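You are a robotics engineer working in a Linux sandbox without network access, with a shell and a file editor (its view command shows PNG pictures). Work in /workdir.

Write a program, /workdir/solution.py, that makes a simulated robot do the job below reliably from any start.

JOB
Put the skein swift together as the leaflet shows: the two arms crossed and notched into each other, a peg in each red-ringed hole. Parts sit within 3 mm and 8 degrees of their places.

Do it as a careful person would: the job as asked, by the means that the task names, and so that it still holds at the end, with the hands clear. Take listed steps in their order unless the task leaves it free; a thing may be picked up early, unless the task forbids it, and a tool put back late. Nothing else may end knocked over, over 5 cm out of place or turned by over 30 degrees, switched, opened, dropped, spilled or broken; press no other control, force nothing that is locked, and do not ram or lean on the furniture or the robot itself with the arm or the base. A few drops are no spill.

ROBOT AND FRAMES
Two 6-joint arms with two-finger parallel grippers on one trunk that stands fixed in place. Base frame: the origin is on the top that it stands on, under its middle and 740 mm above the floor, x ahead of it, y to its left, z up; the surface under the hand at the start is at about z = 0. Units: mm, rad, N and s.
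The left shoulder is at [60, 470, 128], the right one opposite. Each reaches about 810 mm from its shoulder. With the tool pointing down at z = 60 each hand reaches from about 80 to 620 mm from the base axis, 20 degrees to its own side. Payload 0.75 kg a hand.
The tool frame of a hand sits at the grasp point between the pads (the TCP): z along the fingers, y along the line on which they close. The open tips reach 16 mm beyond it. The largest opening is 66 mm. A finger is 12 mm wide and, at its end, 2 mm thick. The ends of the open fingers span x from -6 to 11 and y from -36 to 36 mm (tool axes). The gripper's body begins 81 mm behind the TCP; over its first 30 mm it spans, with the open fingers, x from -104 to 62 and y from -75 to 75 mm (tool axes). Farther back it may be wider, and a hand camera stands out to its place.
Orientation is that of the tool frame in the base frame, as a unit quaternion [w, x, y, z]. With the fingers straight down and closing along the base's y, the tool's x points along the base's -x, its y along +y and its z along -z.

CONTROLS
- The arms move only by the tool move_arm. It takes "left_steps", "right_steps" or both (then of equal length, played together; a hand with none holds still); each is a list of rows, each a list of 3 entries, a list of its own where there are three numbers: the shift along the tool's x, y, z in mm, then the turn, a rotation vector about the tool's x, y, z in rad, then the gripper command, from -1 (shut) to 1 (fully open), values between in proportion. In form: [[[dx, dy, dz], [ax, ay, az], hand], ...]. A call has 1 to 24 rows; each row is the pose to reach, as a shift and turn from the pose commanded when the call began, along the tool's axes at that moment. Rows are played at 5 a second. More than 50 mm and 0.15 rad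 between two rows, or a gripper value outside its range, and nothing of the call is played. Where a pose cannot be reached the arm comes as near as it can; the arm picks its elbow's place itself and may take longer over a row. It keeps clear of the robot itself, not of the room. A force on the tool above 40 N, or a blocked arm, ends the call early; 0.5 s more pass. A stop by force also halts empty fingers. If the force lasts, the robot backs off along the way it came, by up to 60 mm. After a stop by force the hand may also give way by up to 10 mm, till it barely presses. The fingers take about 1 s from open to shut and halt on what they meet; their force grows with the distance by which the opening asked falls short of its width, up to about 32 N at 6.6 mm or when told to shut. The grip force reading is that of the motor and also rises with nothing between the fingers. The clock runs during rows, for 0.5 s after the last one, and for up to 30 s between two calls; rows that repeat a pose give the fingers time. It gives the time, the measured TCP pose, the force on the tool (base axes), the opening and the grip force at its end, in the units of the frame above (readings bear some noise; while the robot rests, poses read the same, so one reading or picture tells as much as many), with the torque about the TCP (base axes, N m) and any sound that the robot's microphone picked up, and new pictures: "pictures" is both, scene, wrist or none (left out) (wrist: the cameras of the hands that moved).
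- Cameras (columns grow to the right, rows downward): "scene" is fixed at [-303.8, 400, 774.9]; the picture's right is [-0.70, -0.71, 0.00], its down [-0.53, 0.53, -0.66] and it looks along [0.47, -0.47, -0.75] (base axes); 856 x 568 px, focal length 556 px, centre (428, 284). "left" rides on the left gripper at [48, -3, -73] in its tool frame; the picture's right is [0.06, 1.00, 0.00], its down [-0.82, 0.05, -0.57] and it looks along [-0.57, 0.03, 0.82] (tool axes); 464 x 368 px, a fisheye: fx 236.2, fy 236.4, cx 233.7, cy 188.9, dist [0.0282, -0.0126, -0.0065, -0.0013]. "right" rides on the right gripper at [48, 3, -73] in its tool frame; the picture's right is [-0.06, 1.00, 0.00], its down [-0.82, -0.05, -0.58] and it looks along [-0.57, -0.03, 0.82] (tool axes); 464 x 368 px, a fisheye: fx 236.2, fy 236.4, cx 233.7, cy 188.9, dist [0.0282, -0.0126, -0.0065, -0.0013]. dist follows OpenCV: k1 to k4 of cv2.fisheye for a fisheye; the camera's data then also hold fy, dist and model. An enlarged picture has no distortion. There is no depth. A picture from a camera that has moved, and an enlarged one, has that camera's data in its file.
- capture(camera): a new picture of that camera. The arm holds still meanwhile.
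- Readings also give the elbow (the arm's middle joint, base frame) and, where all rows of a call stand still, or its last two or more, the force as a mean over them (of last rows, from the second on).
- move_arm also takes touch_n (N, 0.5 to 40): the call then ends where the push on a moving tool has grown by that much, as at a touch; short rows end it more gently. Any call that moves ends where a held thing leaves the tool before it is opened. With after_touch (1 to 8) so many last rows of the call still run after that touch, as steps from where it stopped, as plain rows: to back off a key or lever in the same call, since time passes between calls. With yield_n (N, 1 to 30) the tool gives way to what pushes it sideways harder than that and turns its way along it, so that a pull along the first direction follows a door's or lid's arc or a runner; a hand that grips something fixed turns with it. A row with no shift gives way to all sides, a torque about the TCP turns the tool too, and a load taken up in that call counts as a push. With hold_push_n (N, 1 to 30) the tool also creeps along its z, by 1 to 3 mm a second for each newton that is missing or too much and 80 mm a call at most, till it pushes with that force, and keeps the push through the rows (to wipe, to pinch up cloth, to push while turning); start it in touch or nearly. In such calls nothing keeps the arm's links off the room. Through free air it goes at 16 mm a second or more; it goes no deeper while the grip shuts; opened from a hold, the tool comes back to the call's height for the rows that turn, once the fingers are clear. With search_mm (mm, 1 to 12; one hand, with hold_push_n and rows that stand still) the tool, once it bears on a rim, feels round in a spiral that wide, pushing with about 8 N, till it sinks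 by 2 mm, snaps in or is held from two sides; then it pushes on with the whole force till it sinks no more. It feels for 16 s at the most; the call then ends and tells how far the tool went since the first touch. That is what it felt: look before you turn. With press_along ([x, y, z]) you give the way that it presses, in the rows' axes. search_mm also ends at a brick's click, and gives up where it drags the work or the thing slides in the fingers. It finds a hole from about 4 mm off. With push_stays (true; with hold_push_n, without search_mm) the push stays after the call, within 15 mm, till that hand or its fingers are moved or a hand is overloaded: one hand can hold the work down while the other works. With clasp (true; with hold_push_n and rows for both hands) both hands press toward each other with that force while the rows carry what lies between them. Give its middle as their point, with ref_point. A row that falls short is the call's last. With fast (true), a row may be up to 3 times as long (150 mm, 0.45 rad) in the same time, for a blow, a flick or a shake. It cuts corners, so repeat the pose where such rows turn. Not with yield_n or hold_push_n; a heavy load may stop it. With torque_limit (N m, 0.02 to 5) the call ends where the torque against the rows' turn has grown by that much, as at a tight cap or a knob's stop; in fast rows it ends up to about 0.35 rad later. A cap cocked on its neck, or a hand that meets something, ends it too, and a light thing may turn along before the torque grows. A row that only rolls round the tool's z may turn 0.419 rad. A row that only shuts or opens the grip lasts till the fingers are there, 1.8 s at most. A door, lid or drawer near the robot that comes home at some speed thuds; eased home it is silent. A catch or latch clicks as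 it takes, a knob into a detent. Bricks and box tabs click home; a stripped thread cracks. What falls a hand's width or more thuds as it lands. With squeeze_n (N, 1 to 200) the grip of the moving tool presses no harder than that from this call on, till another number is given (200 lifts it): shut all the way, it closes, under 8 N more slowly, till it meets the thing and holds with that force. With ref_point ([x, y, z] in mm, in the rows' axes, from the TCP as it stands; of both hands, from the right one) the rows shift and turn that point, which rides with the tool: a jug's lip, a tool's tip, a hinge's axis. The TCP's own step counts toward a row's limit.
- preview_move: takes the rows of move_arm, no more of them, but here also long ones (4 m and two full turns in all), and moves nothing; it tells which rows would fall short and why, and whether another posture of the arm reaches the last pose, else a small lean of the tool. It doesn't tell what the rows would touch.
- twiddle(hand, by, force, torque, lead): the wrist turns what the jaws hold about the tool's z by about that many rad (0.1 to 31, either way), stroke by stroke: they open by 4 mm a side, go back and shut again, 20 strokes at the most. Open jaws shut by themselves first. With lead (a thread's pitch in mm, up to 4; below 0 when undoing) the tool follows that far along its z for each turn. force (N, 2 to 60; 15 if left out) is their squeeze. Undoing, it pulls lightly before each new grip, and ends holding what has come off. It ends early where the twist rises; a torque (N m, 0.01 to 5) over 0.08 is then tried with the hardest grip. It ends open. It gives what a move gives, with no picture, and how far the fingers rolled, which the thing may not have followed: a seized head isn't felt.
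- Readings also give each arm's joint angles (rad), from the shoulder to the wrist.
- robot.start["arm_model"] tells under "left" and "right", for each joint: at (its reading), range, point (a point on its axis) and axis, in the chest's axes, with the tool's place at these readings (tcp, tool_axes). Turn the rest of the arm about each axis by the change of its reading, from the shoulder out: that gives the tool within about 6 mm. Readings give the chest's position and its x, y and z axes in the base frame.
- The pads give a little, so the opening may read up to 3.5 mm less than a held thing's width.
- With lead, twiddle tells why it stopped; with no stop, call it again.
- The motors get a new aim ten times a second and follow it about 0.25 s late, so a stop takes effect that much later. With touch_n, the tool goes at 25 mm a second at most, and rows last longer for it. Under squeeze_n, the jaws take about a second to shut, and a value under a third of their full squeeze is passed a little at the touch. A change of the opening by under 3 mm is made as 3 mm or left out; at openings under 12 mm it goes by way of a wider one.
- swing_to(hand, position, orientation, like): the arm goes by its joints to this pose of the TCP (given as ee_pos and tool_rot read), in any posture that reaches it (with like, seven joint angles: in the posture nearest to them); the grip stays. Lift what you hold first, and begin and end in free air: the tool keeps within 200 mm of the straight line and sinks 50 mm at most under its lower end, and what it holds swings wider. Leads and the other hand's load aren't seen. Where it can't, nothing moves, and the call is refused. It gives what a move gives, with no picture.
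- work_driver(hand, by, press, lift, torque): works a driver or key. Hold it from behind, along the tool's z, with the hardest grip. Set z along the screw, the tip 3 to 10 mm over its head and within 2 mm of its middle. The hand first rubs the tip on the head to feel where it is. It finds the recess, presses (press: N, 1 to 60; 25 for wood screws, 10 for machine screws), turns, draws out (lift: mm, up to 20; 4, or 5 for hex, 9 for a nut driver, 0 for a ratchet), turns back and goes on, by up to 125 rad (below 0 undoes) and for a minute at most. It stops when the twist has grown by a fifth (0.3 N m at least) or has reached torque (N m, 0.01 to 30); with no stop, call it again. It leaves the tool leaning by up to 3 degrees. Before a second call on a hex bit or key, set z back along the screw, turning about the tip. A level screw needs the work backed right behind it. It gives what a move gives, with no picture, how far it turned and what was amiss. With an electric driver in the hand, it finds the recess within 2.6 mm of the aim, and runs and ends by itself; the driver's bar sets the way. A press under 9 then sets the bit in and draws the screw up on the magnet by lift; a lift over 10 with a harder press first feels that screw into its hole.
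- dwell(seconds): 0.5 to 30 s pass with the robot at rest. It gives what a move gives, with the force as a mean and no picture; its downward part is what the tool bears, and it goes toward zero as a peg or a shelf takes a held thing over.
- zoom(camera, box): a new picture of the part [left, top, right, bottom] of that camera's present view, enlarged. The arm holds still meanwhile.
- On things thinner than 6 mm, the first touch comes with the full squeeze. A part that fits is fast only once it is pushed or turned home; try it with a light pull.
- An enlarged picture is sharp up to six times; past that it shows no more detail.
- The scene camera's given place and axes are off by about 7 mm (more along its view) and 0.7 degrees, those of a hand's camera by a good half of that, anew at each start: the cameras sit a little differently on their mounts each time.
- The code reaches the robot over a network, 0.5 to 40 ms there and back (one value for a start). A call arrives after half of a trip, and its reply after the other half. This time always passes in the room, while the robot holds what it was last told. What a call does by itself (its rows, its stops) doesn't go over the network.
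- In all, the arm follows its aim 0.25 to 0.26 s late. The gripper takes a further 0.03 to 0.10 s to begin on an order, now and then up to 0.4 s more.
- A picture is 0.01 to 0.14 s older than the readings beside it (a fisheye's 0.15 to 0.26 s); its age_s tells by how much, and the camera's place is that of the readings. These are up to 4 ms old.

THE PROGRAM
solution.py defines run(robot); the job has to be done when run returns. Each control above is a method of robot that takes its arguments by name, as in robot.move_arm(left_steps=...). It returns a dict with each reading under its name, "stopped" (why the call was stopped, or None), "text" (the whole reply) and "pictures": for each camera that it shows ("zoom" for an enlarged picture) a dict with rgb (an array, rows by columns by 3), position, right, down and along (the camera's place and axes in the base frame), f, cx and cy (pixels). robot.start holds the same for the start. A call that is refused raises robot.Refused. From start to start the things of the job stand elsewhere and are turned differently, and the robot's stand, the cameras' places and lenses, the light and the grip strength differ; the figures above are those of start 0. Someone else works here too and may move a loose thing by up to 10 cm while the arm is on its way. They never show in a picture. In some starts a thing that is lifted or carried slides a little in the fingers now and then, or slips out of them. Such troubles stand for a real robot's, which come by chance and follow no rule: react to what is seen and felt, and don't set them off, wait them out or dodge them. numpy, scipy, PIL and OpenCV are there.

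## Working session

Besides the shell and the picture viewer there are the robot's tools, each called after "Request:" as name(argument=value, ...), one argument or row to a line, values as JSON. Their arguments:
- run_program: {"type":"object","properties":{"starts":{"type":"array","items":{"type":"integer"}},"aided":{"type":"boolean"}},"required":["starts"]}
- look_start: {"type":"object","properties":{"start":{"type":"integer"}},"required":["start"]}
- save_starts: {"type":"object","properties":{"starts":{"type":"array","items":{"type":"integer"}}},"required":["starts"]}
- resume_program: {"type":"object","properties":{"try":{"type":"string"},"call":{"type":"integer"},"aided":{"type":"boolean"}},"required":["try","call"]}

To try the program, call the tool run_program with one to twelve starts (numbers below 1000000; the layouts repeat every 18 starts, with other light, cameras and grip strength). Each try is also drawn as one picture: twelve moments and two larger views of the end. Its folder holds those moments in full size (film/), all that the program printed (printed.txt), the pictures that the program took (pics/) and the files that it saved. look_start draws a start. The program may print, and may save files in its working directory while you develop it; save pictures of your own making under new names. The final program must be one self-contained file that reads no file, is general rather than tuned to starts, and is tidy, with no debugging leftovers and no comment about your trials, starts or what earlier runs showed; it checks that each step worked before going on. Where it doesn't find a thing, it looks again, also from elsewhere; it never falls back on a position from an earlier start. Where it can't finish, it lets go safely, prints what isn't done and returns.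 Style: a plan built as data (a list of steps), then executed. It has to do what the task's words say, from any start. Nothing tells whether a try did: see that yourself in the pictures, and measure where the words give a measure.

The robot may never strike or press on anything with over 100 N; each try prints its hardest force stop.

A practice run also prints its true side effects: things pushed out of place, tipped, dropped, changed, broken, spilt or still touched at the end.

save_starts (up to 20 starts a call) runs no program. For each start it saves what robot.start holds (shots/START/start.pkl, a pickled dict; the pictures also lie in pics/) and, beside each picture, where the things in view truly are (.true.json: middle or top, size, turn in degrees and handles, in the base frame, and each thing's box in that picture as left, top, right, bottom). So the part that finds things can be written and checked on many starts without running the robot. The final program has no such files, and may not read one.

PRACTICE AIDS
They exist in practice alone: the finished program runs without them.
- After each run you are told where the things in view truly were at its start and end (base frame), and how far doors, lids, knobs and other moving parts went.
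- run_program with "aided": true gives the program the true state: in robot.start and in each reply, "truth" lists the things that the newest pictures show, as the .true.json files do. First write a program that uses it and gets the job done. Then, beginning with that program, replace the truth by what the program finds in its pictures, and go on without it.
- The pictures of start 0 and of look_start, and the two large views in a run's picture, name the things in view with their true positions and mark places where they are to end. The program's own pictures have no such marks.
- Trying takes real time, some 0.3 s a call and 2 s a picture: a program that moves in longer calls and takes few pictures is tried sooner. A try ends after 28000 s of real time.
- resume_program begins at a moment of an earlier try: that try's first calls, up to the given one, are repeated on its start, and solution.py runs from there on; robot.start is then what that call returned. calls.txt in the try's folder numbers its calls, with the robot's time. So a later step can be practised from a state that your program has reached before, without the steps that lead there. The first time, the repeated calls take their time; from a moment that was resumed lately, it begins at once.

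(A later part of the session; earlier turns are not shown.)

```bash
cd /workdir && ls -la . src dev && cat src/a_vision.py
```

```text
.:
total 80
drwxr-xr-x 11 agent agent  4096 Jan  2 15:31 .
drwxr-xr-x 22 root  root   4096 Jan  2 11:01 ..
-rw-r--r--  1 agent agent    43 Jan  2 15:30 .gitignore
drwxr-xr-x  2 agent agent  4096 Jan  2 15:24 __pycache__
drwxr-xr-x  2 agent agent  4096 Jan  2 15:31 bak
drwxr-xr-x  2 agent agent  4096 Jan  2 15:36 dev
drwxr-xr-x  2 agent agent  4096 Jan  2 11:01 pics
drwxr-xr-x 19 agent agent  4096 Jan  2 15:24 runs
drwxr-xr-x 20 agent agent  4096 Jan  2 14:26 shots
-rw-r--r--  1 agent agent 29004 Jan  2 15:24 solution.py
drwxr-xr-x  2 agent agent  4096 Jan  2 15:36 src
drwxr-xr-x  3 agent agent  4096 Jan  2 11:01 start0
drwxr-xr-x  2 agent agent  4096 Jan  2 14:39 v

dev:
total 128
drwxr-xr-x  2 agent agent 4096 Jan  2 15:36 .
drwxr-xr-x 11 agent agent 4096 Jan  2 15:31 ..
-rw-r--r--  1 agent agent 1819 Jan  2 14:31 base.py
-rwxr-xr-x  1 agent agent  161 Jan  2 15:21 build.sh
-rw-r--r--  1 agent agent 1148 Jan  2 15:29 d1.py
-rw-r--r--  1 agent agent 1456 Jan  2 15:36 d2.py
-rw-r--r--  1 agent agent 1171 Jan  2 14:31 e1.py
-rw-r--r--  1 agent agent 2795 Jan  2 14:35 e2.py
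-rw-r--r--  1 agent agent  846 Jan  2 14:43 e3.py
-rw-r--r--  1 agent agent 2391 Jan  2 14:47 e4.py
-rw-r--r--  1 agent agent 1185 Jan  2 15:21 e5.py
-rw-r--r--  1 agent agent  601 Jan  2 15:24 e6.py
-rw-r--r--  1 agent agent 9216 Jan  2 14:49 fits.pkl
-rw-r--r--  1 agent agent  371 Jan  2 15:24 hook.py
-rw-r--r--  1 agent agent  986 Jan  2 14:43 kin.py
-rw-r--r--  1 agent agent  827 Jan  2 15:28 lib.py
-rw-r--r--  1 agent agent 1050 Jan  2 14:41 m1.py
-rw-r--r--  1 agent agent 1860 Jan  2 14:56 m10.py
-rw-r--r--  1 agent agent 2045 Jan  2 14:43 m2.py
-rw-r--r--  1 agent agent  441 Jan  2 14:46 m3.py
-rw-r--r--  1 agent agent 1049 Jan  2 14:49 m4.py
-rw-r--r--  1 agent agent 3464 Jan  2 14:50 m5.py
-rw-r--r--  1 agent agent 1569 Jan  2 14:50 m6.py
-rw-r--r--  1 agent agent  418 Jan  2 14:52 m7.py
-rw-r--r--  1 agent agent 2630 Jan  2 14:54 m8.py
-rw-r--r--  1 agent agent 1292 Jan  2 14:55 m9.py
-rw-r--r--  1 agent agent  538 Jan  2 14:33 mont.py
-rw-r--r--  1 agent agent  503 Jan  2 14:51 peg.txt
-rw-r--r--  1 agent agent 1759 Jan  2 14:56 tools.py
-rw-r--r--  1 agent agent 1194 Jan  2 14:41 vis0.py

src:
total 64
drwxr-xr-x  2 agent agent  4096 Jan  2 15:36 .
drwxr-xr-x 11 agent agent  4096 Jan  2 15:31 ..
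-rw-r--r--  1 agent agent 24835 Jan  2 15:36 a_vision.py
-rw-r--r--  1 agent agent 10778 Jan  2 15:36 b_robot.py
-rw-r--r--  1 agent agent 14950 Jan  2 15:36 c_table.py
"""Assemble a skein swift: dark arm on the foot's pin, pale arm across it, four pegs in the ringed holes."""
import itertools

import cv2
import numpy as np
from scipy.optimize import least_squares
from scipy.spatial.transform import Rotation

UP = np.array([0.0, 0.0, 1.0])
DEG = np.pi / 180
PROBE = np.array([(0.0, 0, 0), (60, 0, 0)])


# ---------------------------------------------------------------- rigid geometry

def unit(v):
    return v / (np.linalg.norm(v, axis=-1, keepdims=True) + 1e-12)


def wrap(angle):
    return (angle + np.pi) % (2 * np.pi) - np.pi


def turn(rotvec):
    return cv2.Rodrigues(np.asarray(rotvec, float))[0]


def rotvec_of(matrix):
    return Rotation.from_matrix(matrix).as_rotvec()


def swing(a, b):
    """Shortest rotation that takes direction a to direction b."""
    axis = np.cross(a, b)
    return turn(unit(axis) * np.arctan2(np.linalg.norm(axis), a @ b))


def angle_between(a, b):
    return np.arctan2(np.linalg.norm(np.cross(a, b)), a @ b)


def about(axis, angles):
    """Rotations about the x, y or z axis (0, 1, 2), one for each angle."""
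    angles = np.asarray(angles, float)
    i, j = (axis + 1) % 3, (axis + 2) % 3
    R = np.zeros(angles.shape + (3, 3))
    R[..., axis, axis] = 1
    R[..., i, i] = R[..., j, j] = np.cos(angles)
    R[..., j, i] = np.sin(angles)
    R[..., i, j] = -R[..., j, i]
    return R


class Pose:
    """A rigid placement with rotation R and position t, or a stack of such placements."""

    def __init__(self, R=None, t=(0, 0, 0)):
        self.R = np.eye(3) if R is None else np.asarray(R, float)
        self.t = np.asarray(t, float) + np.zeros(self.R.shape[:-1])

    @staticmethod
    def flat(x, y, z=0.0, yaw=0.0):
        return Pose(about(2, yaw), (x, y, z))

    def __call__(self, points):
        points = np.asarray(points, float)
        if self.R.ndim == 2:
            return points @ self.R.T + self.t
        return points @ self.R.swapaxes(-1, -2) + self.t[..., None, :]

    def __matmul__(self, other):
        return Pose(self.R @ other.R, (self.R @ other.t[..., None])[..., 0] + self.t)

    def __getitem__(self, index):
        return Pose(self.R[index], self.t[index])

    def inv(self):
        return Pose(self.R.T, -self.R.T @ self.t)

    def local(self, points):
        return (np.asarray(points, float) - self.t) @ self.R

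    def shifted(self, by):
        return Pose(self.R, self.t + by)

    def turned(self, R, pivot):
        return Pose(R @ self.R, pivot + R @ (self.t - pivot))

    @property
    def axis(self):
        return self.R[..., 2]

    @property
    def yaw(self):
        return np.arctan2(self.R[1, 0], self.R[0, 0])


# ---------------------------------------------------------------- shapes of the parts

def line_points(a, b, step):
    a, b = np.asarray(a, float), np.asarray(b, float)
    n = max(1, int(round(np.linalg.norm(b - a) / step)))
    return a + ((np.arange(n) + 0.5) / n)[:, None] * (b - a), np.tile(unit(b - a), (n, 1))


def circle_points(centre, radius, step):
    n = int(np.clip(2 * np.pi * radius / step, 16, 120))
    a = (np.arange(n) + 0.5) * 2 * np.pi / n
    radial = np.c_[np.cos(a), np.sin(a), np.zeros(n)]
    return np.asarray(centre, float) + radius * radial, np.cross(UP, radial)


def join(pieces):
    return np.vstack([p for p, _ in pieces]), np.vstack([t for _, t in pieces])


class Shape:
    """A solid with inside(points) and edges(eye, step), both in its own frame."""
    MARCH = np.cumsum(np.linspace(0.7, 4.0, 56))

    def hides(self, points, eye):
        rays = unit(eye - points)
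        return self.inside(points[:, None] + rays[:, None] * self.MARCH[:, None]).any(1)

    def outline(self, eye, step):
        points, tangents = self.edges(eye, step)
        seen = ~self.hides(points, eye)
        return points[seen], tangents[seen]


class Turned(Shape):
    """A solid of revolution about z; profile rows are (radius, height, shows as a sharp rim)."""

    def __init__(self, profile):
        self.r, self.z, self.sharp = np.array(profile, float).T

    def inside(self, p):
        return np.hypot(p[..., 0], p[..., 1]) < np.interp(p[..., 2], self.z, self.r, 0, 0) - 0.12

    def edges(self, eye, step):
        pieces = []
        dr, dz = np.diff(np.r_[0, self.r, 0]), np.diff(np.r_[self.z[0], self.z, self.z[-1]])
        bearing, away = np.arctan2(eye[1], eye[0]), max(np.hypot(eye[0], eye[1]), 1e-6)
        for i, (r, z) in enumerate(zip(self.r, self.z)):
            points, tangents = circle_points((0, 0, z), r, step)
            out, up = (points[:, :2] @ eye[:2]) / r - r, eye[2] - z
            below, above = dz[i] * out - dr[i] * up > 0, dz[i + 1] * out - dr[i + 1] * up > 0
            convex = dr[i] * dz[i + 1] - dz[i] * dr[i + 1] > 0
            keep = ((below != above) & convex) | (below & above & (self.sharp[i] > 0))
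            pieces.append((points[keep], tangents[keep]))
            if i + 1 < len(self.r) and dz[i + 1] > 0.5:
                graze = (r + dr[i + 1] / dz[i + 1] * up) / away
                for side in (-1, 1) if abs(graze) < 1 else ():
                    a = bearing + side * np.arccos(graze)
                    radial = np.array([np.cos(a), np.sin(a), 0])
                    pieces.append(line_points(r * radial + z * UP, self.r[i + 1] * radial + self.z[i + 1] * UP, step))
        return join(pieces)


class Board(Shape):
    """A box standing on z = 0, with an optional notch across its middle and circles drawn on top."""

    def __init__(self, length, width, height, notch=0.0, notch_up=True, circles=()):
        self.half, self.side, self.height = length / 2, width / 2, height
        self.notch, self.notch_up, self.circles = notch / 2, notch_up, circles

    def inside(self, p):
        x, y, z = np.abs(p[..., 0]), np.abs(p[..., 1]), p[..., 2]
        solid = (x < self.half - 0.1) & (y < self.side - 0.1) & (z > 0.1) & (z < self.height - 0.1)
        if self.notch:
            level = z - self.height / 2 if self.notch_up else self.height / 2 - z
            solid &= ~((x < self.notch + 0.1) & (level > -0.1))
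        return solid

    def edges(self, eye, step):
        L, n, h = self.half, self.notch, self.height
        section = [(-L, 0), (L, 0), (L, h)] + ([(n, h), (n, h / 2), (-n, h / 2), (-n, h)] if n else []) + [(-L, h)]
        if not self.notch_up:
            section = [(x, h - z) for x, z in section]
        pieces = []
        for (x0, z0), (x1, z1) in zip(section, section[1:] + section[:1]):
            pieces += [line_points((x0, y, z0), (x1, y, z1), 2 * step) for y in (-self.side, self.side)]
            pieces.append(line_points((x0, -self.side, z0), (x0, self.side, z0), step))
        pieces += [circle_points((x, y, z), r, step / 2) for x, y, z, r in self.circles]
        return join(pieces)


class Easel(Shape):
    """The leaflet: a sheet that leans back from the front edge of its base."""

    def __init__(self, width, depth, set_back, height):
        self.half, self.depth = width / 2, depth
        self.slant = np.hypot(set_back, height)
        self.face = Pose(about(0, -np.arctan2(set_back, height)), (0, -depth / 2, 0))

    def hides(self, points, eye):
        p, eye = self.face.local(points), self.face.local(eye)
        through = p + (eye - p) * (p[:, 1] / (p[:, 1] - eye[1]))[:, None]
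        return (p[:, 1] * np.sign(eye[1]) < -1) & (np.abs(through[:, 0]) < self.half) & (through[:, 2] < self.slant)

    def edges(self, eye, step):
        section = [self.face((0, 0, self.slant)), self.face.t, np.array([0, self.depth / 2, 0])]
        across = np.array([self.half, 0, 0])
        return join([line_points(p - across, p + across, 2 * step) for p in section] +
                    [line_points(a + side, b + side, 2 * step) for side in (across, -across) for a, b in zip(section, section[1:])])


ARM_LENGTH, ARM_WIDTH, ARM_HEIGHT, NOTCH = 320.0, 30.0, 20.0, 31.0
RING_AT, RING_RADIUS, HOLE_RADIUS = 115.0, 12.6, 4.4
SEAT_HEIGHT, PIN_TOP, FOOT_RADIUS = 42.0, 76.0, 66.0
PEG_LENGTH, TENON = 85.0, 13.0
BLOCK_HEIGHT = 24.0
BLOCK_HOLES = [(x, y) for x in (-30.0, 30.0) for y in (-35.0, 35.0)]


def swift_arm(notch_up):
    circles = [(0, 0, ARM_HEIGHT / 2 if notch_up else ARM_HEIGHT, HOLE_RADIUS)]
    for end in (-1, 1):
        circles += [(end * x, 0, ARM_HEIGHT, HOLE_RADIUS) for x in (85.0, RING_AT, 145.0)]
        circles.append((end * RING_AT, 0, ARM_HEIGHT, RING_RADIUS))
    return Board(ARM_LENGTH, ARM_WIDTH, ARM_HEIGHT, NOTCH, notch_up, circles)


ARMS = {"dark": swift_arm(True), "pale": swift_arm(False)}
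BLOCK = Board(110.0, 120.0, BLOCK_HEIGHT)
LEAFLET = Easel(420.0, 192.0, 141.0, 265.0)
FOOT = Turned([(65.9, 0, 0), (65.9, 7.2, 0), (64, 8.4, 0), (20, 18, 1), (12.4, 29, 0), (18, 38, 0), (18, 39.7, 0),
               (17, 39.71, 0), (17, 42, 1), (4, 42.01, 1), (4, 74.1, 0), (2.8, 76, 0)])
PEG = Turned([(2.8, 0, 0), (4, 1.8, 0), (4, 13, 0), (8.95, 13.01, 1), (8.95, 19, 0), (7, 27, 0), (6.95, 63, 0),
              (10.9, 73.4, 0), (10.7, 80.9, 0), (5.5, 84.8, 0), (1, 85, 0)])


# ---------------------------------------------------------------- pictures

def camera_pose(picture):
    u, _, vt = np.linalg.svd(np.array([picture[k] for k in ("right", "down", "along")], float).T)
    return Pose(u @ vt, picture["position"])


class View:
    """One picture with its camera; hidden marks the pixels that the robot itself covers."""

    def __init__(self, picture):
        self.rgb = np.ascontiguousarray(picture["rgb"], dtype=np.uint8)
        self.pose = camera_pose(picture)
        self.focal = np.array([picture["f"], picture.get("fy", picture["f"])], float)
        self.centre = np.array([picture["cx"], picture["cy"]], float) - 0.5
        self.fisheye = np.asarray(picture["dist"], float) if picture.get("model") == "fisheye" else None
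        self.size = np.array(self.rgb.shape[1::-1])
        self.hidden = np.zeros(self.rgb.shape[:2], np.uint8)
        self.lab = cv2.cvtColor(self.rgb.astype(np.float32) / 255, cv2.COLOR_RGB2Lab)
        soft = cv2.GaussianBlur(self.lab, (0, 0), 0.8)
        self.slopes = [cv2.Sobel(soft, cv2.CV_32F, dx, 1 - dx, scale=1 / 8) for dx in (1, 0)]

    @property
    def eye(self):
        return self.pose.t

    def bend(self, angle):
        return angle * (1 + sum(k * angle ** (2 * i + 2) for i, k in enumerate(self.fisheye)))

    def project(self, points):
        p = self.pose.local(points)
        if self.fisheye is None:
            return p[..., :2] / np.maximum(p[..., 2:], 1.0) * self.focal + self.centre
        off = np.linalg.norm(p[..., :2], axis=-1, keepdims=True) + 1e-9
        return p[..., :2] / off * self.bend(np.minimum(np.arctan2(off, p[..., 2:]), 1.45)) * self.focal + self.centre

    def rays(self, pixels):
        m = (np.asarray(pixels, float) - self.centre) / self.focal
        if self.fisheye is not None:
            off = np.linalg.norm(m, axis=-1, keepdims=True) + 1e-9
            angles = np.linspace(0, 1.45, 200)
            m = m / off * np.tan(np.interp(off, self.bend(angles), angles))
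        return unit(np.concatenate([m, np.ones_like(m[..., :1])], -1)) @ self.pose.R.T

    def on_level(self, pixels, height):
        rays = self.rays(pixels)
        return self.eye + rays * ((height - self.eye[2]) / np.minimum(rays[..., 2:], -1e-3))

    def hide(self, polygon):
        """Mark what lies behind a closed polygon in space."""
        border = np.vstack([np.linspace(a, b, 12) for a, b in zip(polygon, np.roll(polygon, -1, 0))])
        pixels = np.round(np.clip(self.project(border), -2e4, 2e4)).astype(np.int32)
        cv2.fillPoly(self.hidden, [pixels], 1)
        cv2.polylines(self.hidden, [pixels], True, 1, 7)

    def hide_balls(self, centres, radii):
        depths = self.pose.local(centres)[:, 2]
        for pixel, radius, depth in zip(self.project(centres), radii, depths):
            if depth > radius:
                cv2.circle(self.hidden, (int(pixel[0]), int(pixel[1])), int(self.focal[0] * radius / depth), 1, -1)

    def box_round(self, points):
        """The picture's part that holds these points, as a box to zoom on."""
        pixels = self.project(points)
        low, high = np.clip(pixels.min(0), 0, self.size - 40), np.clip(pixels.max(0), 40, self.size)
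        middle, half = (low + high) / 2, np.maximum((high - low) / 2, 20)
        return [int(round(v)) for v in np.r_[np.maximum(middle - half, 0), np.minimum(middle + half, self.size)]]

    def shows(self, pixels, border=3):
        inside = ((pixels > border) & (pixels < self.size - 1 - border)).all(-1)
        at = np.clip(np.round(pixels), 0, self.size - 1).astype(int)
        return inside & (self.hidden[at[..., 1], at[..., 0]] == 0)

    @staticmethod
    def sample(image, pixels):
        flat = np.asarray(pixels, np.float32).reshape(-1, 2)
        padded = np.pad(flat, ((0, -len(flat) % 1024), (0, 0))).reshape(-1, 1024, 2)
        values = cv2.remap(image, padded, None, cv2.INTER_LINEAR, borderMode=cv2.BORDER_REPLICATE)
        return values.reshape(-1, *image.shape[2:])[:len(flat)].reshape(*pixels.shape[:-1], *image.shape[2:])

    def contrast(self, pixels, normals):
        """Colour change per pixel across the given normals."""
        along = [self.sample(slope, pixels) * normals[..., k:k + 1] for k, slope in enumerate(self.slopes)]
        return np.linalg.norm(along[0] + along[1], axis=-1)

    def edge_offsets(self, pixels, normals, reach):
        """For each pixel, the offset along its normal of the best edge within reach, and that edge's strength."""
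        step = max(0.5, reach / 16)
        offsets = np.arange(-reach - step, reach + 1.5 * step, step)
        spots = pixels[:, None] + normals[:, None] * offsets[:, None]
        sideways = normals[:, None, ::-1] * [1.2, -1.2]
        s = sum(self.contrast(spots + k * sideways, normals[:, None]) for k in (-1, 0, 1)) / 3
        left, mid, right = s[:, :-2], s[:, 1:-1], s[:, 2:]
        peak = (mid >= left) & (mid > right) & self.shows(spots[:, 1:-1], 1)
        merit = np.where(peak, mid / (mid + 4.0) * np.exp(-0.6 * (offsets[1:-1] / reach) ** 2), 0)
        rows, best = np.arange(len(pixels)), merit.argmax(1)
        a, b, c = left[rows, best], mid[rows, best], right[rows, best]
        fine = np.clip(0.5 * (a - c) / np.minimum(a - 2 * b + c, -1e-6), -0.5, 0.5)
        return offsets[1:-1][best] + fine * step, np.where(merit[rows, best] > 0, b, 0.0)


# ---------------------------------------------------------------- fitting a shape to pictures

def contour(view, shape, pose, others=(), spacing=5.0):
    """Visible edge points of a placed shape: in its own frame, as pixels, and their normals in the picture."""
    scale = view.focal[0] / max(np.linalg.norm(pose.t - view.eye), 100.0)
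    points, tangents = shape.outline(pose.local(view.eye), np.clip(spacing / scale, 0.8, 6.0))
    world = pose(points)
    pixels = view.project(world)
    keep = view.shows(pixels) & (view.pose.local(world)[:, 2] > 15)
    for other, where in others:
        keep[keep] = ~other.hides(where.local(world[keep]), where.local(view.eye))
    direction = unit(view.project(pose(points + 0.2 * tangents)) - pixels)[keep]
    return points[keep], pixels[keep], direction[:, ::-1] * [1, -1]


class Fit:
    """A fitted pose; support is the share of the visible outline that lies on an edge, spread the position's error."""

    def __init__(self, pose, support=0.0, spread=np.inf, count=0):
        self.pose, self.support, self.spread, self.count = pose, support, spread, count


def refine(views, shape, pose, reaches=(10, 6, 3, 2), others=(), give=(4, 4, 30), shift=30.0):
    """Pull the outline of a shape onto the edges in the pictures.

    give (degrees about the shape's own axes) and shift (mm) say how far the first guess may be off.
    """
    start = pose
    firmness = 1 / np.r_[np.multiply(give, DEG), shift * np.ones(3)]
    probes = np.diag([1e-4] * 3 + [1e-2] * 3)

    def moved(base, x):
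        return Pose(base.R @ turn(x[:3]), base.t + x[3:])

    for reach in np.repeat(reaches, 2):
        marks = []
        for view in views:
            points, pixels, normals = contour(view, shape, pose, others)
            if len(points):
                offsets, strength = view.edge_offsets(pixels, normals, reach)
                marks.append((view, points, pixels + normals * offsets[:, None], normals, strength))
        if sum(len(mark[1]) for mark in marks) < 12:
            return Fit(start)

        def misses(p):
            return np.concatenate([((v.project(p(pts)) - aim) * n).sum(1) for v, pts, aim, n, _ in marks])

        strength = np.concatenate([mark[4] for mark in marks])
        trust = strength ** 2 / (strength ** 2 + 2.5 ** 2)
        miss = misses(pose)
        slope = np.array([(misses(moved(pose, probe)) - miss) / probe.sum() for probe in probes]).T
        drift = np.r_[rotvec_of(start.R.T @ pose.R), pose.t - start.t]
        x = np.zeros(6)
        for scale in (reach, reach / 2, reach / 4, reach / 5, reach / 5):
            weight = trust / (1 + ((miss + slope @ x) / scale) ** 2) / (3 * scale) ** 2
            normal = slope.T @ (slope * weight[:, None]) + np.diag(firmness ** 2)
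            x = -np.linalg.solve(normal, slope.T @ (weight * miss) + firmness ** 2 * drift)
        pose = moved(pose, x)
    on_edge = (np.abs(miss + slope @ x) < 1.0) & (strength > 1.5)
    return Fit(pose, on_edge.mean(), np.sqrt(np.trace(np.linalg.inv(normal)[3:, 3:])), len(miss))


def edge_map(view, width):
    """For eight directions, how well an edge of that direction is met within width pixels."""
    gx, gy = view.slopes
    xx, xy, yy = (gx * gx).sum(2), (gx * gy).sum(2), (gy * gy).sum(2)
    maps = []
    for a in np.arange(8) * np.pi / 8:
        power = np.maximum(xx * np.cos(a) ** 2 + xy * np.sin(2 * a) + yy * np.sin(a) ** 2, 0)
        merit = power / (power + 3.0 ** 2) * (power / (xx + yy + 1e-6)) ** 3
        merit = cv2.dilate(merit.astype(np.float32), np.ones((2 * width + 1,) * 2, np.uint8))
        maps.append(np.where(view.hidden > 0, 0.3, cv2.GaussianBlur(merit, (0, 0), width / 2)))
    return np.pad(np.array(maps), ((0, 0), (1, 1), (1, 1)), constant_values=0.3)


def slide(view, shape, pose, slack, turns, others, keep=3):
    """The best places for a shape when it is slid up to slack mm over the table and turned by each of turns."""
    scale = view.focal[0] / np.linalg.norm(pose.t - view.eye)
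    step = max(slack / 14, 1.5 / scale)
    maps = edge_map(view, int(np.clip(round(0.6 * step * scale), 1, 8)))
    ticks = np.arange(-slack, slack + step / 2, step)
    shifts = np.array([(x, y, 0) for x in ticks for y in ticks if np.hypot(x, y) <= slack * 1.05])
    found = []
    for angle in turns:
        turned = pose.turned(turn(UP * angle), pose.t)
        points, _, normals = contour(view, shape, turned, others, spacing=8.0)
        if len(points) < 12:
            continue
        pick = np.linspace(0, len(points) - 1, min(len(points), 220)).astype(int)
        lane = np.round(np.arctan2(normals[pick, 1], normals[pick, 0]) * 8 / np.pi).astype(int) % 8
        at = np.clip(np.round(view.project(turned(points[pick]) + shifts[:, None])), -1, view.size).astype(int) + 1
        merit = maps[lane, at[..., 1], at[..., 0]].mean(1)
        found += [(merit[i], turned.shifted(shifts[i])) for i in np.argsort(-merit)[:40]]
    best = []
    for _, place in sorted(found, key=lambda item: -item[0]):
        if len(best) < keep and all(np.abs(place(PROBE) - other(PROBE)).max() > 2.5 * step for other in best):
            best.append(place)
    return best


def match(view, shape, pose, slack, turns=(0.0,), others=(), tilt=3.0, lift=10.0):
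    """Find a shape near a guessed pose, which may also be off by about tilt degrees and lift mm in height."""
    def polish(guess, reaches):
        return refine([view], shape, guess, reaches, others, (tilt, tilt, 10), (30, 30, lift))

    def merit(fit):
        return fit.support - 0.02 * ((fit.pose.t[2] - pose.t[2]) / lift) ** 2

    fits = [polish(place, (8, 5, 3)) for place in slide(view, shape, pose, slack, turns, others)]
    return polish(max(fits, key=merit).pose, (4, 2)) if fits else Fit(pose)


# ---------------------------------------------------------------- searching the whole table by colour

def ramp(values, low, high):
    return np.clip((values - low) / (high - low), 0, 1)


def grid(xs, ys, zs):
    return np.array(list(itertools.product(xs, ys, zs)), float)


def both(*values):
    return [sign * v for v in values for sign in (-1, 1)]


def colours(view):
    """For each pixel, how much it looks like each material; nothing where the robot's black body is."""
    lab = cv2.GaussianBlur(view.lab, (0, 0), 0.7)
    known = (view.hidden == 0) & (lab[..., 0] > 14)
    ground = view.project(grid(range(-20, 450, 12), range(-420, 421, 12), [0]))
    tones = view.sample(lab, ground)[view.shows(ground)] if view.shows(ground).sum() > 100 else lab[known]
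    tones = tones[tones[:, 0] >= np.percentile(tones[:, 0], 20)]
    L, a, b = np.moveaxis(lab - np.median(tones[tones[:, 1] <= np.percentile(tones[:, 1], 55)], axis=0), -1, 0)
    red, wood = ramp(lab[..., 1], 24, 36), ramp(a + 0.5 * b, 6, 15)
    classes = {"red": red, "wood": wood, "yellow": ramp(b, 8, 17) * wood * (1 - red), "dim": ramp(-L, 4, 14) * (1 - wood),
               "table": ramp(np.hypot(a, 0.6 * b), 7, 3) * ramp(-L, 35, 25), "paper": ramp(a, 3, 6) * ramp(a + b, 24, 16)}
    return {name: (share * known).astype(np.float32) for name, share in classes.items()}


ARM_LOOKS = [("red", 1.0, np.vstack([circle_points((x, 0, 20), 8.5, 9)[0][::2] for x in both(RING_AT)])),
             ("red", -0.5, grid(both(30, 70), [0], [20])),
             ("wood", 0.6, grid(both(25, 45, 65, 97, 133, 154), both(7), [20])),
             ("wood", -0.4, np.vstack([grid(both(20, 80, 140), both(36), [10]), grid(both(185), [0], [10])]))]
BLOCK_LOOKS = [("yellow", 1.5, grid(both(15, 46), both(17, 50), [24])),
               ("wood", -1.2, np.vstack([grid(both(75), both(0, 45), [12]), grid(both(0, 40), both(80), [12])]))]
FOOT_LOOKS = [("dim", 1.0, np.vstack([circle_points((0, 0, 10), r, 30)[0] for r in (40, 56)])),
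              ("table", 0.3, circle_points((0, 0, 0), 84, 30)[0]),
              ("dim", -1.0, circle_points((0, 0, 0), 84, 30)[0]),
              ("yellow", 0.6, circle_points((0, 0, 42), 10, 30)[0])]
LEAFLET_LOOKS = [("paper", 1.2, LEAFLET.face(grid(both(30, 90, 150, 198), [0], [10, 80, 150, 220, 288]))),
                 ("table", 0.6, grid(both(30, 90, 150, 198), [-110], [0])),
                 ("table", 0.4, grid(both(226), [-80, -30, 20, 70], [0])),
                 ("paper", -1.2, LEAFLET.face(np.vstack([grid(both(228), [0], [10, 80, 150]), grid(both(60, 180), [0], [320])])))]
LYING_PEG_LOOKS = [("wood", 1.5, grid(range(15, 81, 8), both(3), [10])),
                   ("wood", -1.5, np.vstack([grid(range(5, 90, 20), both(24), [5]), grid([-18, 103], both(5), [5])]))]
TABLE_STEP = 5.0
TABLE_X, TABLE_Y = np.arange(-450, 800, TABLE_STEP), np.arange(-650, 650, TABLE_STEP)


def likely_places(view, looks, turns, level=0.0, keep=3):
    """The (score, pose) of the places on the table where the picture's colours best fit a thing's looks."""
    classes, plans = colours(view), {}
    x, y = np.meshgrid(TABLE_X, TABLE_Y, indexing="ij")
    margin = 60

    def from_above(name, height):
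        if (name, height) not in plans:
            points = np.stack([x, y, np.full_like(x, level + height)], -1)
            pixels = view.project(points)
            seen = view.shows(pixels) & (view.pose.local(points)[..., 2] > 20)
            plans[name, height] = np.pad(view.sample(classes[name], pixels) * seen, margin)
        return plans[name, height]

    scores = np.zeros((len(turns),) + x.shape, np.float32)
    for score, yaw in zip(scores, turns):
        for name, weight, points in looks:
            cells = np.round(points @ about(2, yaw).T / TABLE_STEP).astype(int)[:, :2] + margin
            for (i, j), height in zip(cells, points[:, 2].round()):
                score += from_above(name, height)[i:i + x.shape[0], j:j + x.shape[1]] * np.float32(weight / len(points))
    best, places = scores.max(0), []
    for _ in range(keep):
        i, j = np.unravel_index(best.argmax(), best.shape)
        places.append((best[i, j], Pose.flat(x[i, j], y[i, j], level, turns[scores[:, i, j].argmax()])))
        best[np.hypot(x - x[i, j], y - y[i, j]) < 45] = -np.inf
    return places


def arm_tone(view, pose):
    """Whether the arm at pose is the dark or the pale one; the dark one's wood is reddish even where it glares."""
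    pixels = view.project(pose(grid(both(25, 38, 51, 64, 98, 133, 154), both(7), [ARM_HEIGHT])))
    L, a, b = view.sample(view.lab, pixels[view.shows(pixels)]).T
    return "dark" if np.mean(a > 0.45 * b - 1) > 0.5 else "pale"
```

```bash
cd /workdir && cat src/b_robot.py
```

```text
# ---------------------------------------------------------------- the arms

ELBOW, FOREARM, HAND_LENGTH = np.array([60.0, 0.0, 300.0]), 300.0, 199.8
JOINT_LOW = np.array([-3.0, -1.78, 0.1, -3.0, 0.15, -3.0])
JOINT_HIGH = np.array([3.0, 1.19, 3.0, 3.0, 2.15, 3.0])
DEAD_BAND = np.array([0.002, 0.0095, 0.006, 0.003, 0.003, 0.003])
OFFSET_SPREAD = np.array([0.6, 0.6, 0.6, 2.0, 1.2, 2.5]) * DEG
PARKED = np.array([0.0, -0.15, 1.3, 0.0, 2.05, 0.0])
WAIST, SHOULDER, WRIST_PITCH, WRIST_ROLL = 0, 1, 4, 5
FULL_OPENING = 66.0
FINGER_EDGE = np.array([(18.0, 18.3, -28.5), (8.9, 0, 15.6), (-1.6, 0, 15.7), (-10.7, 2.1, -15.5)])
FINGER_ROOT = np.array([(-25.0, 1, -72), (-25, 150, -72), (26, 150, -44), (26, 28, -42)])
RAIL = np.array([(-10.0, -200, -69), (-10, 200, -69), (-10, 200, -105), (-10, -200, -105)])

# The links as balls (x, y, z, radius) in their own frames; a finger's y is counted from its pad.
UPPER_BALLS = np.array([(0, 0, z, 30) for z in range(90, 290, 35)] + [(5, 0, 295, 38), (55, 0, 300, 48)], float)
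FORE_BALLS = np.array([(0, 0, z, 32) for z in range(40, 170, 32)] + [(0, 0, z, 46) for z in (200, 235, 270, 300)], float)
BODY_BALLS = np.array([(0, 0, -165, 42), (5, 0, -125, 44), (48, 0, -73, 16), (-45, 0, -112, 28), (-84, 0, -108, 36)] +
                      [(x, y, -98, 26) for x in (-2, 34) for y in (-50, -17, 17, 50)] + [(10, y, -100, 22) for y in (-80, 80)], float)
FINGER_BALLS = np.array([(3.5, 2, 10, 6.5), (3.5, 4.5, 0, 8.5), (3.5, 8, -13, 13), (3, 13, -32, 20), (2, 17, -58, 25)])


class Trouble(Exception):
    """Something did not go as intended; the step may be tried again."""


class Fingers(Shape):
    """The edges of both fingers that the hand's own camera sees, placed by a pose in the tool frame."""

    def __init__(self, opening, frame):
        self.lines = [frame.local((FINGER_EDGE + (0, opening / 2, 0)) * (1, side, 1))[::side] for side in (1, -1)]

    def outline(self, eye, step):
        return join([line_points(a, b, 1.0) for line in self.lines for a, b in zip(line, line[1:])])


class Hand:
    """One arm with its gripper and camera.

    Joint angles q are true ones: the motors' readings plus offsets that are learnt from what the camera sees.
    """

    def __init__(self, robot, side):
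        start = robot.start
        self.robot, self.side, self.sign = robot, side, 1 if side == "left" else -1
        self.shoulder = Pose(np.transpose(start["chest axes"]), start["chest position"])((60.0, 470.0 * self.sign, 0))
        self.read(start)
        self.aim, self.offsets = self.reading, np.zeros(6)
        self.opening = FULL_OPENING
        self.lens = View(start["pictures"][side])
        self.mount = self.given_mount = self.forward(self.reading).inv() @ self.lens.pose
        self.sightings = []
        self.load = self.hold = None

    # -- kinematics

    def links(self, q):
        """Poses of the upper arm, the forearm and the tool, for one posture or a stack of them."""
        q = np.moveaxis(q, -1, 0)
        upper = Pose(about(2, q[0]) @ about(1, q[1]), self.shoulder)
        fore = upper @ Pose(about(1, q[2]), ELBOW)
        wrist = fore @ Pose(about(2, q[3]) @ about(1, q[4]) @ about(2, q[5]), FOREARM * UP)
        return upper, fore, wrist @ Pose(None, HAND_LENGTH * UP)

    def forward(self, q):
        return self.links(q)[2]

    def inverse(self, tool):
        """Elbow-up postures for tool poses; out of reach, the stretched arm points at them."""
        x, y, z = np.moveaxis(tool.t - HAND_LENGTH * tool.axis - self.shoulder, -1, 0)
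        upper, crank = np.linalg.norm(ELBOW), np.arctan2(ELBOW[0], ELBOW[2])
        waist, slope, span = np.arctan2(y, x), np.arctan2(np.hypot(x, y), z), np.sqrt(x * x + y * y + z * z)
        rise = slope - np.arccos(np.clip((upper ** 2 + span ** 2 - FOREARM ** 2) / (2 * upper * span), -1, 1)) - crank
        fall = slope + np.arccos(np.clip((FOREARM ** 2 + span ** 2 - upper ** 2) / (2 * FOREARM * span), -1, 1))
        M = (about(2, waist) @ about(1, fall)).swapaxes(-1, -2) @ tool.R
        return np.stack([waist, rise, fall - rise, np.arctan2(M[..., 1, 2], M[..., 0, 2]),
                         np.arccos(np.clip(M[..., 2, 2], -1, 1)), np.arctan2(M[..., 2, 1], -M[..., 2, 0])], -1)

    def balls(self, q, opening):
        """Centres and radii of balls that cover the arm; those of the fingers come last."""
        fingers = [(FINGER_BALLS + (0, opening / 2, 0, 0)) * (1, side, 1, 1) for side in (1, -1)]
        groups = [UPPER_BALLS, FORE_BALLS, np.vstack([BODY_BALLS, *fingers])]
        centres = [link(group[:, :3]) for link, group in zip(self.links(q), groups)]
        return np.concatenate(centres, -2), np.vstack(groups)[:, 3]

    @property
    def q(self):
        return self.reading + self.offsets

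    @property
    def tool(self):
        return self.forward(self.q)

    # -- moving

    def read(self, reply):
        w, x, y, z = reply[self.side + "_tool_rot"]
        self.reading = self.inverse(Pose(Rotation.from_quat([x, y, z, w]).as_matrix(), reply[self.side + "_ee_pos"]))
        self.width = reply[self.side + "_width"]

    def play(self, aims):
        """Send joint aims to the arm, as rows of tool poses."""
        for first in range(0, len(aims), 24):
            batch = aims[first:first + 24]
            steps = self.forward(self.aim).inv() @ self.forward(batch)
            grip = float(2 * self.opening / FULL_OPENING - 1)
            rows = [[t.tolist(), turning.tolist(), grip] for t, turning in zip(steps.t, rotvec_of(steps.R))]
            reply = self.robot.move_arm(**{self.side + "_steps": rows})
            self.read(reply)
            self.aim = self.reading if reply["stopped"] else batch[-1]
            if reply["stopped"]:
                raise Trouble(f"the {self.side} arm was stopped: {reply['stopped']}")

    def move(self, q, pace=28.0, may_touch=False):
        """Go straight through joint space to q, at most pace mm a row.

        A joint trails its aim by its dead band. After a free move that tells what the arm's aim is.
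        """
        change = q - self.q
        way = np.where(np.abs(change) > 0.0008, np.sign(change), 0)
        goal = np.where(way != 0, q - self.offsets + way * DEAD_BAND, self.aim)
        start, before = np.where(way != 0, goal - change, self.aim), self.reading
        course = self.forward(np.linspace(start, goal, 17))
        speed = max(np.linalg.norm(np.diff(course.t, axis=0), axis=1).max() / pace,
                    np.linalg.norm(rotvec_of(course.R[:-1].swapaxes(1, 2) @ course.R[1:]), axis=1).max() / (pace / 240))
        strides = np.ones(int(np.ceil(16 * speed)) + 2)
        strides[[0, -1]] = 0.4
        share = np.r_[np.cumsum(strides) / strides.sum(), 1]
        self.play(start + share[:, None] * (goal - start))
        if not may_touch:
            followed = (self.reading - before) * way > 0.005
            self.aim = self.reading + np.where(followed, way * DEAD_BAND, np.clip(self.aim - self.reading, -DEAD_BAND, DEAD_BAND))

    def settle(self, q, pace=28.0):
        """Move to q, then make up for what the soft joints fell short."""
        self.move(q, pace)
        for _ in range(2):
            if np.linalg.norm(self.tool.t - self.forward(q).t) > 2.0:
                self.move(np.where(np.abs(q - self.q) > 0.4 * DEAD_BAND, q, self.q), pace)

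    def grip(self, opening):
        self.opening = opening
        self.play(np.tile(self.aim, (4, 1)))

    # -- seeing

    def look(self, points=None):
        """A new picture of the hand's camera: the whole view, or enlarged round the given points."""
        self.lens.pose = self.tool @ self.mount
        box = None if points is None else self.lens.box_round(points)
        if box is None or np.hypot(box[2] - box[0], box[3] - box[1]) > 400:
            picture = self.robot.capture(camera=self.side)["pictures"][self.side]
        else:
            picture = self.robot.zoom(camera=self.side, box=box)["pictures"]["zoom"]
        view = View(picture)
        self.reading = self.inverse(view.pose @ self.given_mount.inv())
        tool = self.tool
        view.pose = tool @ self.mount
        view.hide(tool(RAIL))
        for side in (1, -1):
            view.hide(tool((np.vstack([FINGER_EDGE, FINGER_ROOT]) + (0, self.width / 2, 0)) * (1, side, 1)))
        return view

    def find_mount(self):
        """Learn how the camera truly sits on the hand from where the open fingers show in its picture."""
        views = [self.lens, View(self.robot.capture(camera=self.side)["pictures"][self.side])]
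        fingers = Fingers(FULL_OPENING, self.given_mount)
        shifts = np.array(list(itertools.product(np.arange(-10, 10.1, 1.0), repeat=3)))
        darker_inside = 0
        for view in views:
            view.pose = Pose()
            points, _, normals = contour(view, fingers, Pose())
            pixels = view.project(points[::2] + shifts[:, None])
            inside, outside = (view.sample(view.lab[..., 0], pixels + k * normals[::2]) for k in (2, -2))
            darker_inside += np.tanh((outside - inside) / 15).mean(1)
        fit = refine(views, fingers, Pose(None, shifts[darker_inside.argmax()]), (3, 2, 2), give=(0.25,) * 3, shift=4.0)
        if fit.support > 0.5:
            self.mount = self.given_mount @ fit.pose.inv()
        return fit.support > 0.5

    def learn(self, name, pose, tilt_error, anchor=None):
        """Improve the joint offsets from a thing seen to stand at pose; returns that pose as corrected by them.

        Things stand level on the table, mostly stay where they were, and anchor is where the scene camera has them.
        """
        seen = self.tool.inv() @ pose
        earlier = [i for i, sighting in enumerate(self.sightings) if sighting[0] == name]
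        self.sightings.append((name, self.reading, seen.R, seen.t, tilt_error, (earlier or [len(self.sightings)])[-1],
                               np.full(4, np.nan) if anchor is None or earlier else anchor))
        readings, R, t, tilt_errors, last, anchors = (np.array(column) for column in list(zip(*self.sightings))[1:])

        def misses(offsets):
            poses = self.forward(readings + offsets) @ Pose(R, t)
            place = poses.t[:, :2]
            heading = np.cross(poses.R[:, :2, 0], anchors[:, 2:])
            return np.nan_to_num(np.c_[poses.t[:, 2] / 2.0, poses.R[:, 2, :2] / (tilt_errors * DEG), (place - place[last]) / 1.5,
                                       (place - anchors[:, :2]) / 14.0, heading / (1.0 * DEG)]).ravel()

        for loss in ("soft_l1", "cauchy"):
            self.offsets = least_squares(lambda x: np.r_[misses(x), x / OFFSET_SPREAD], self.offsets, loss=loss, f_scale=2.0,
                                         x_scale=0.01, max_nfev=15).x
        return self.tool @ seen
```

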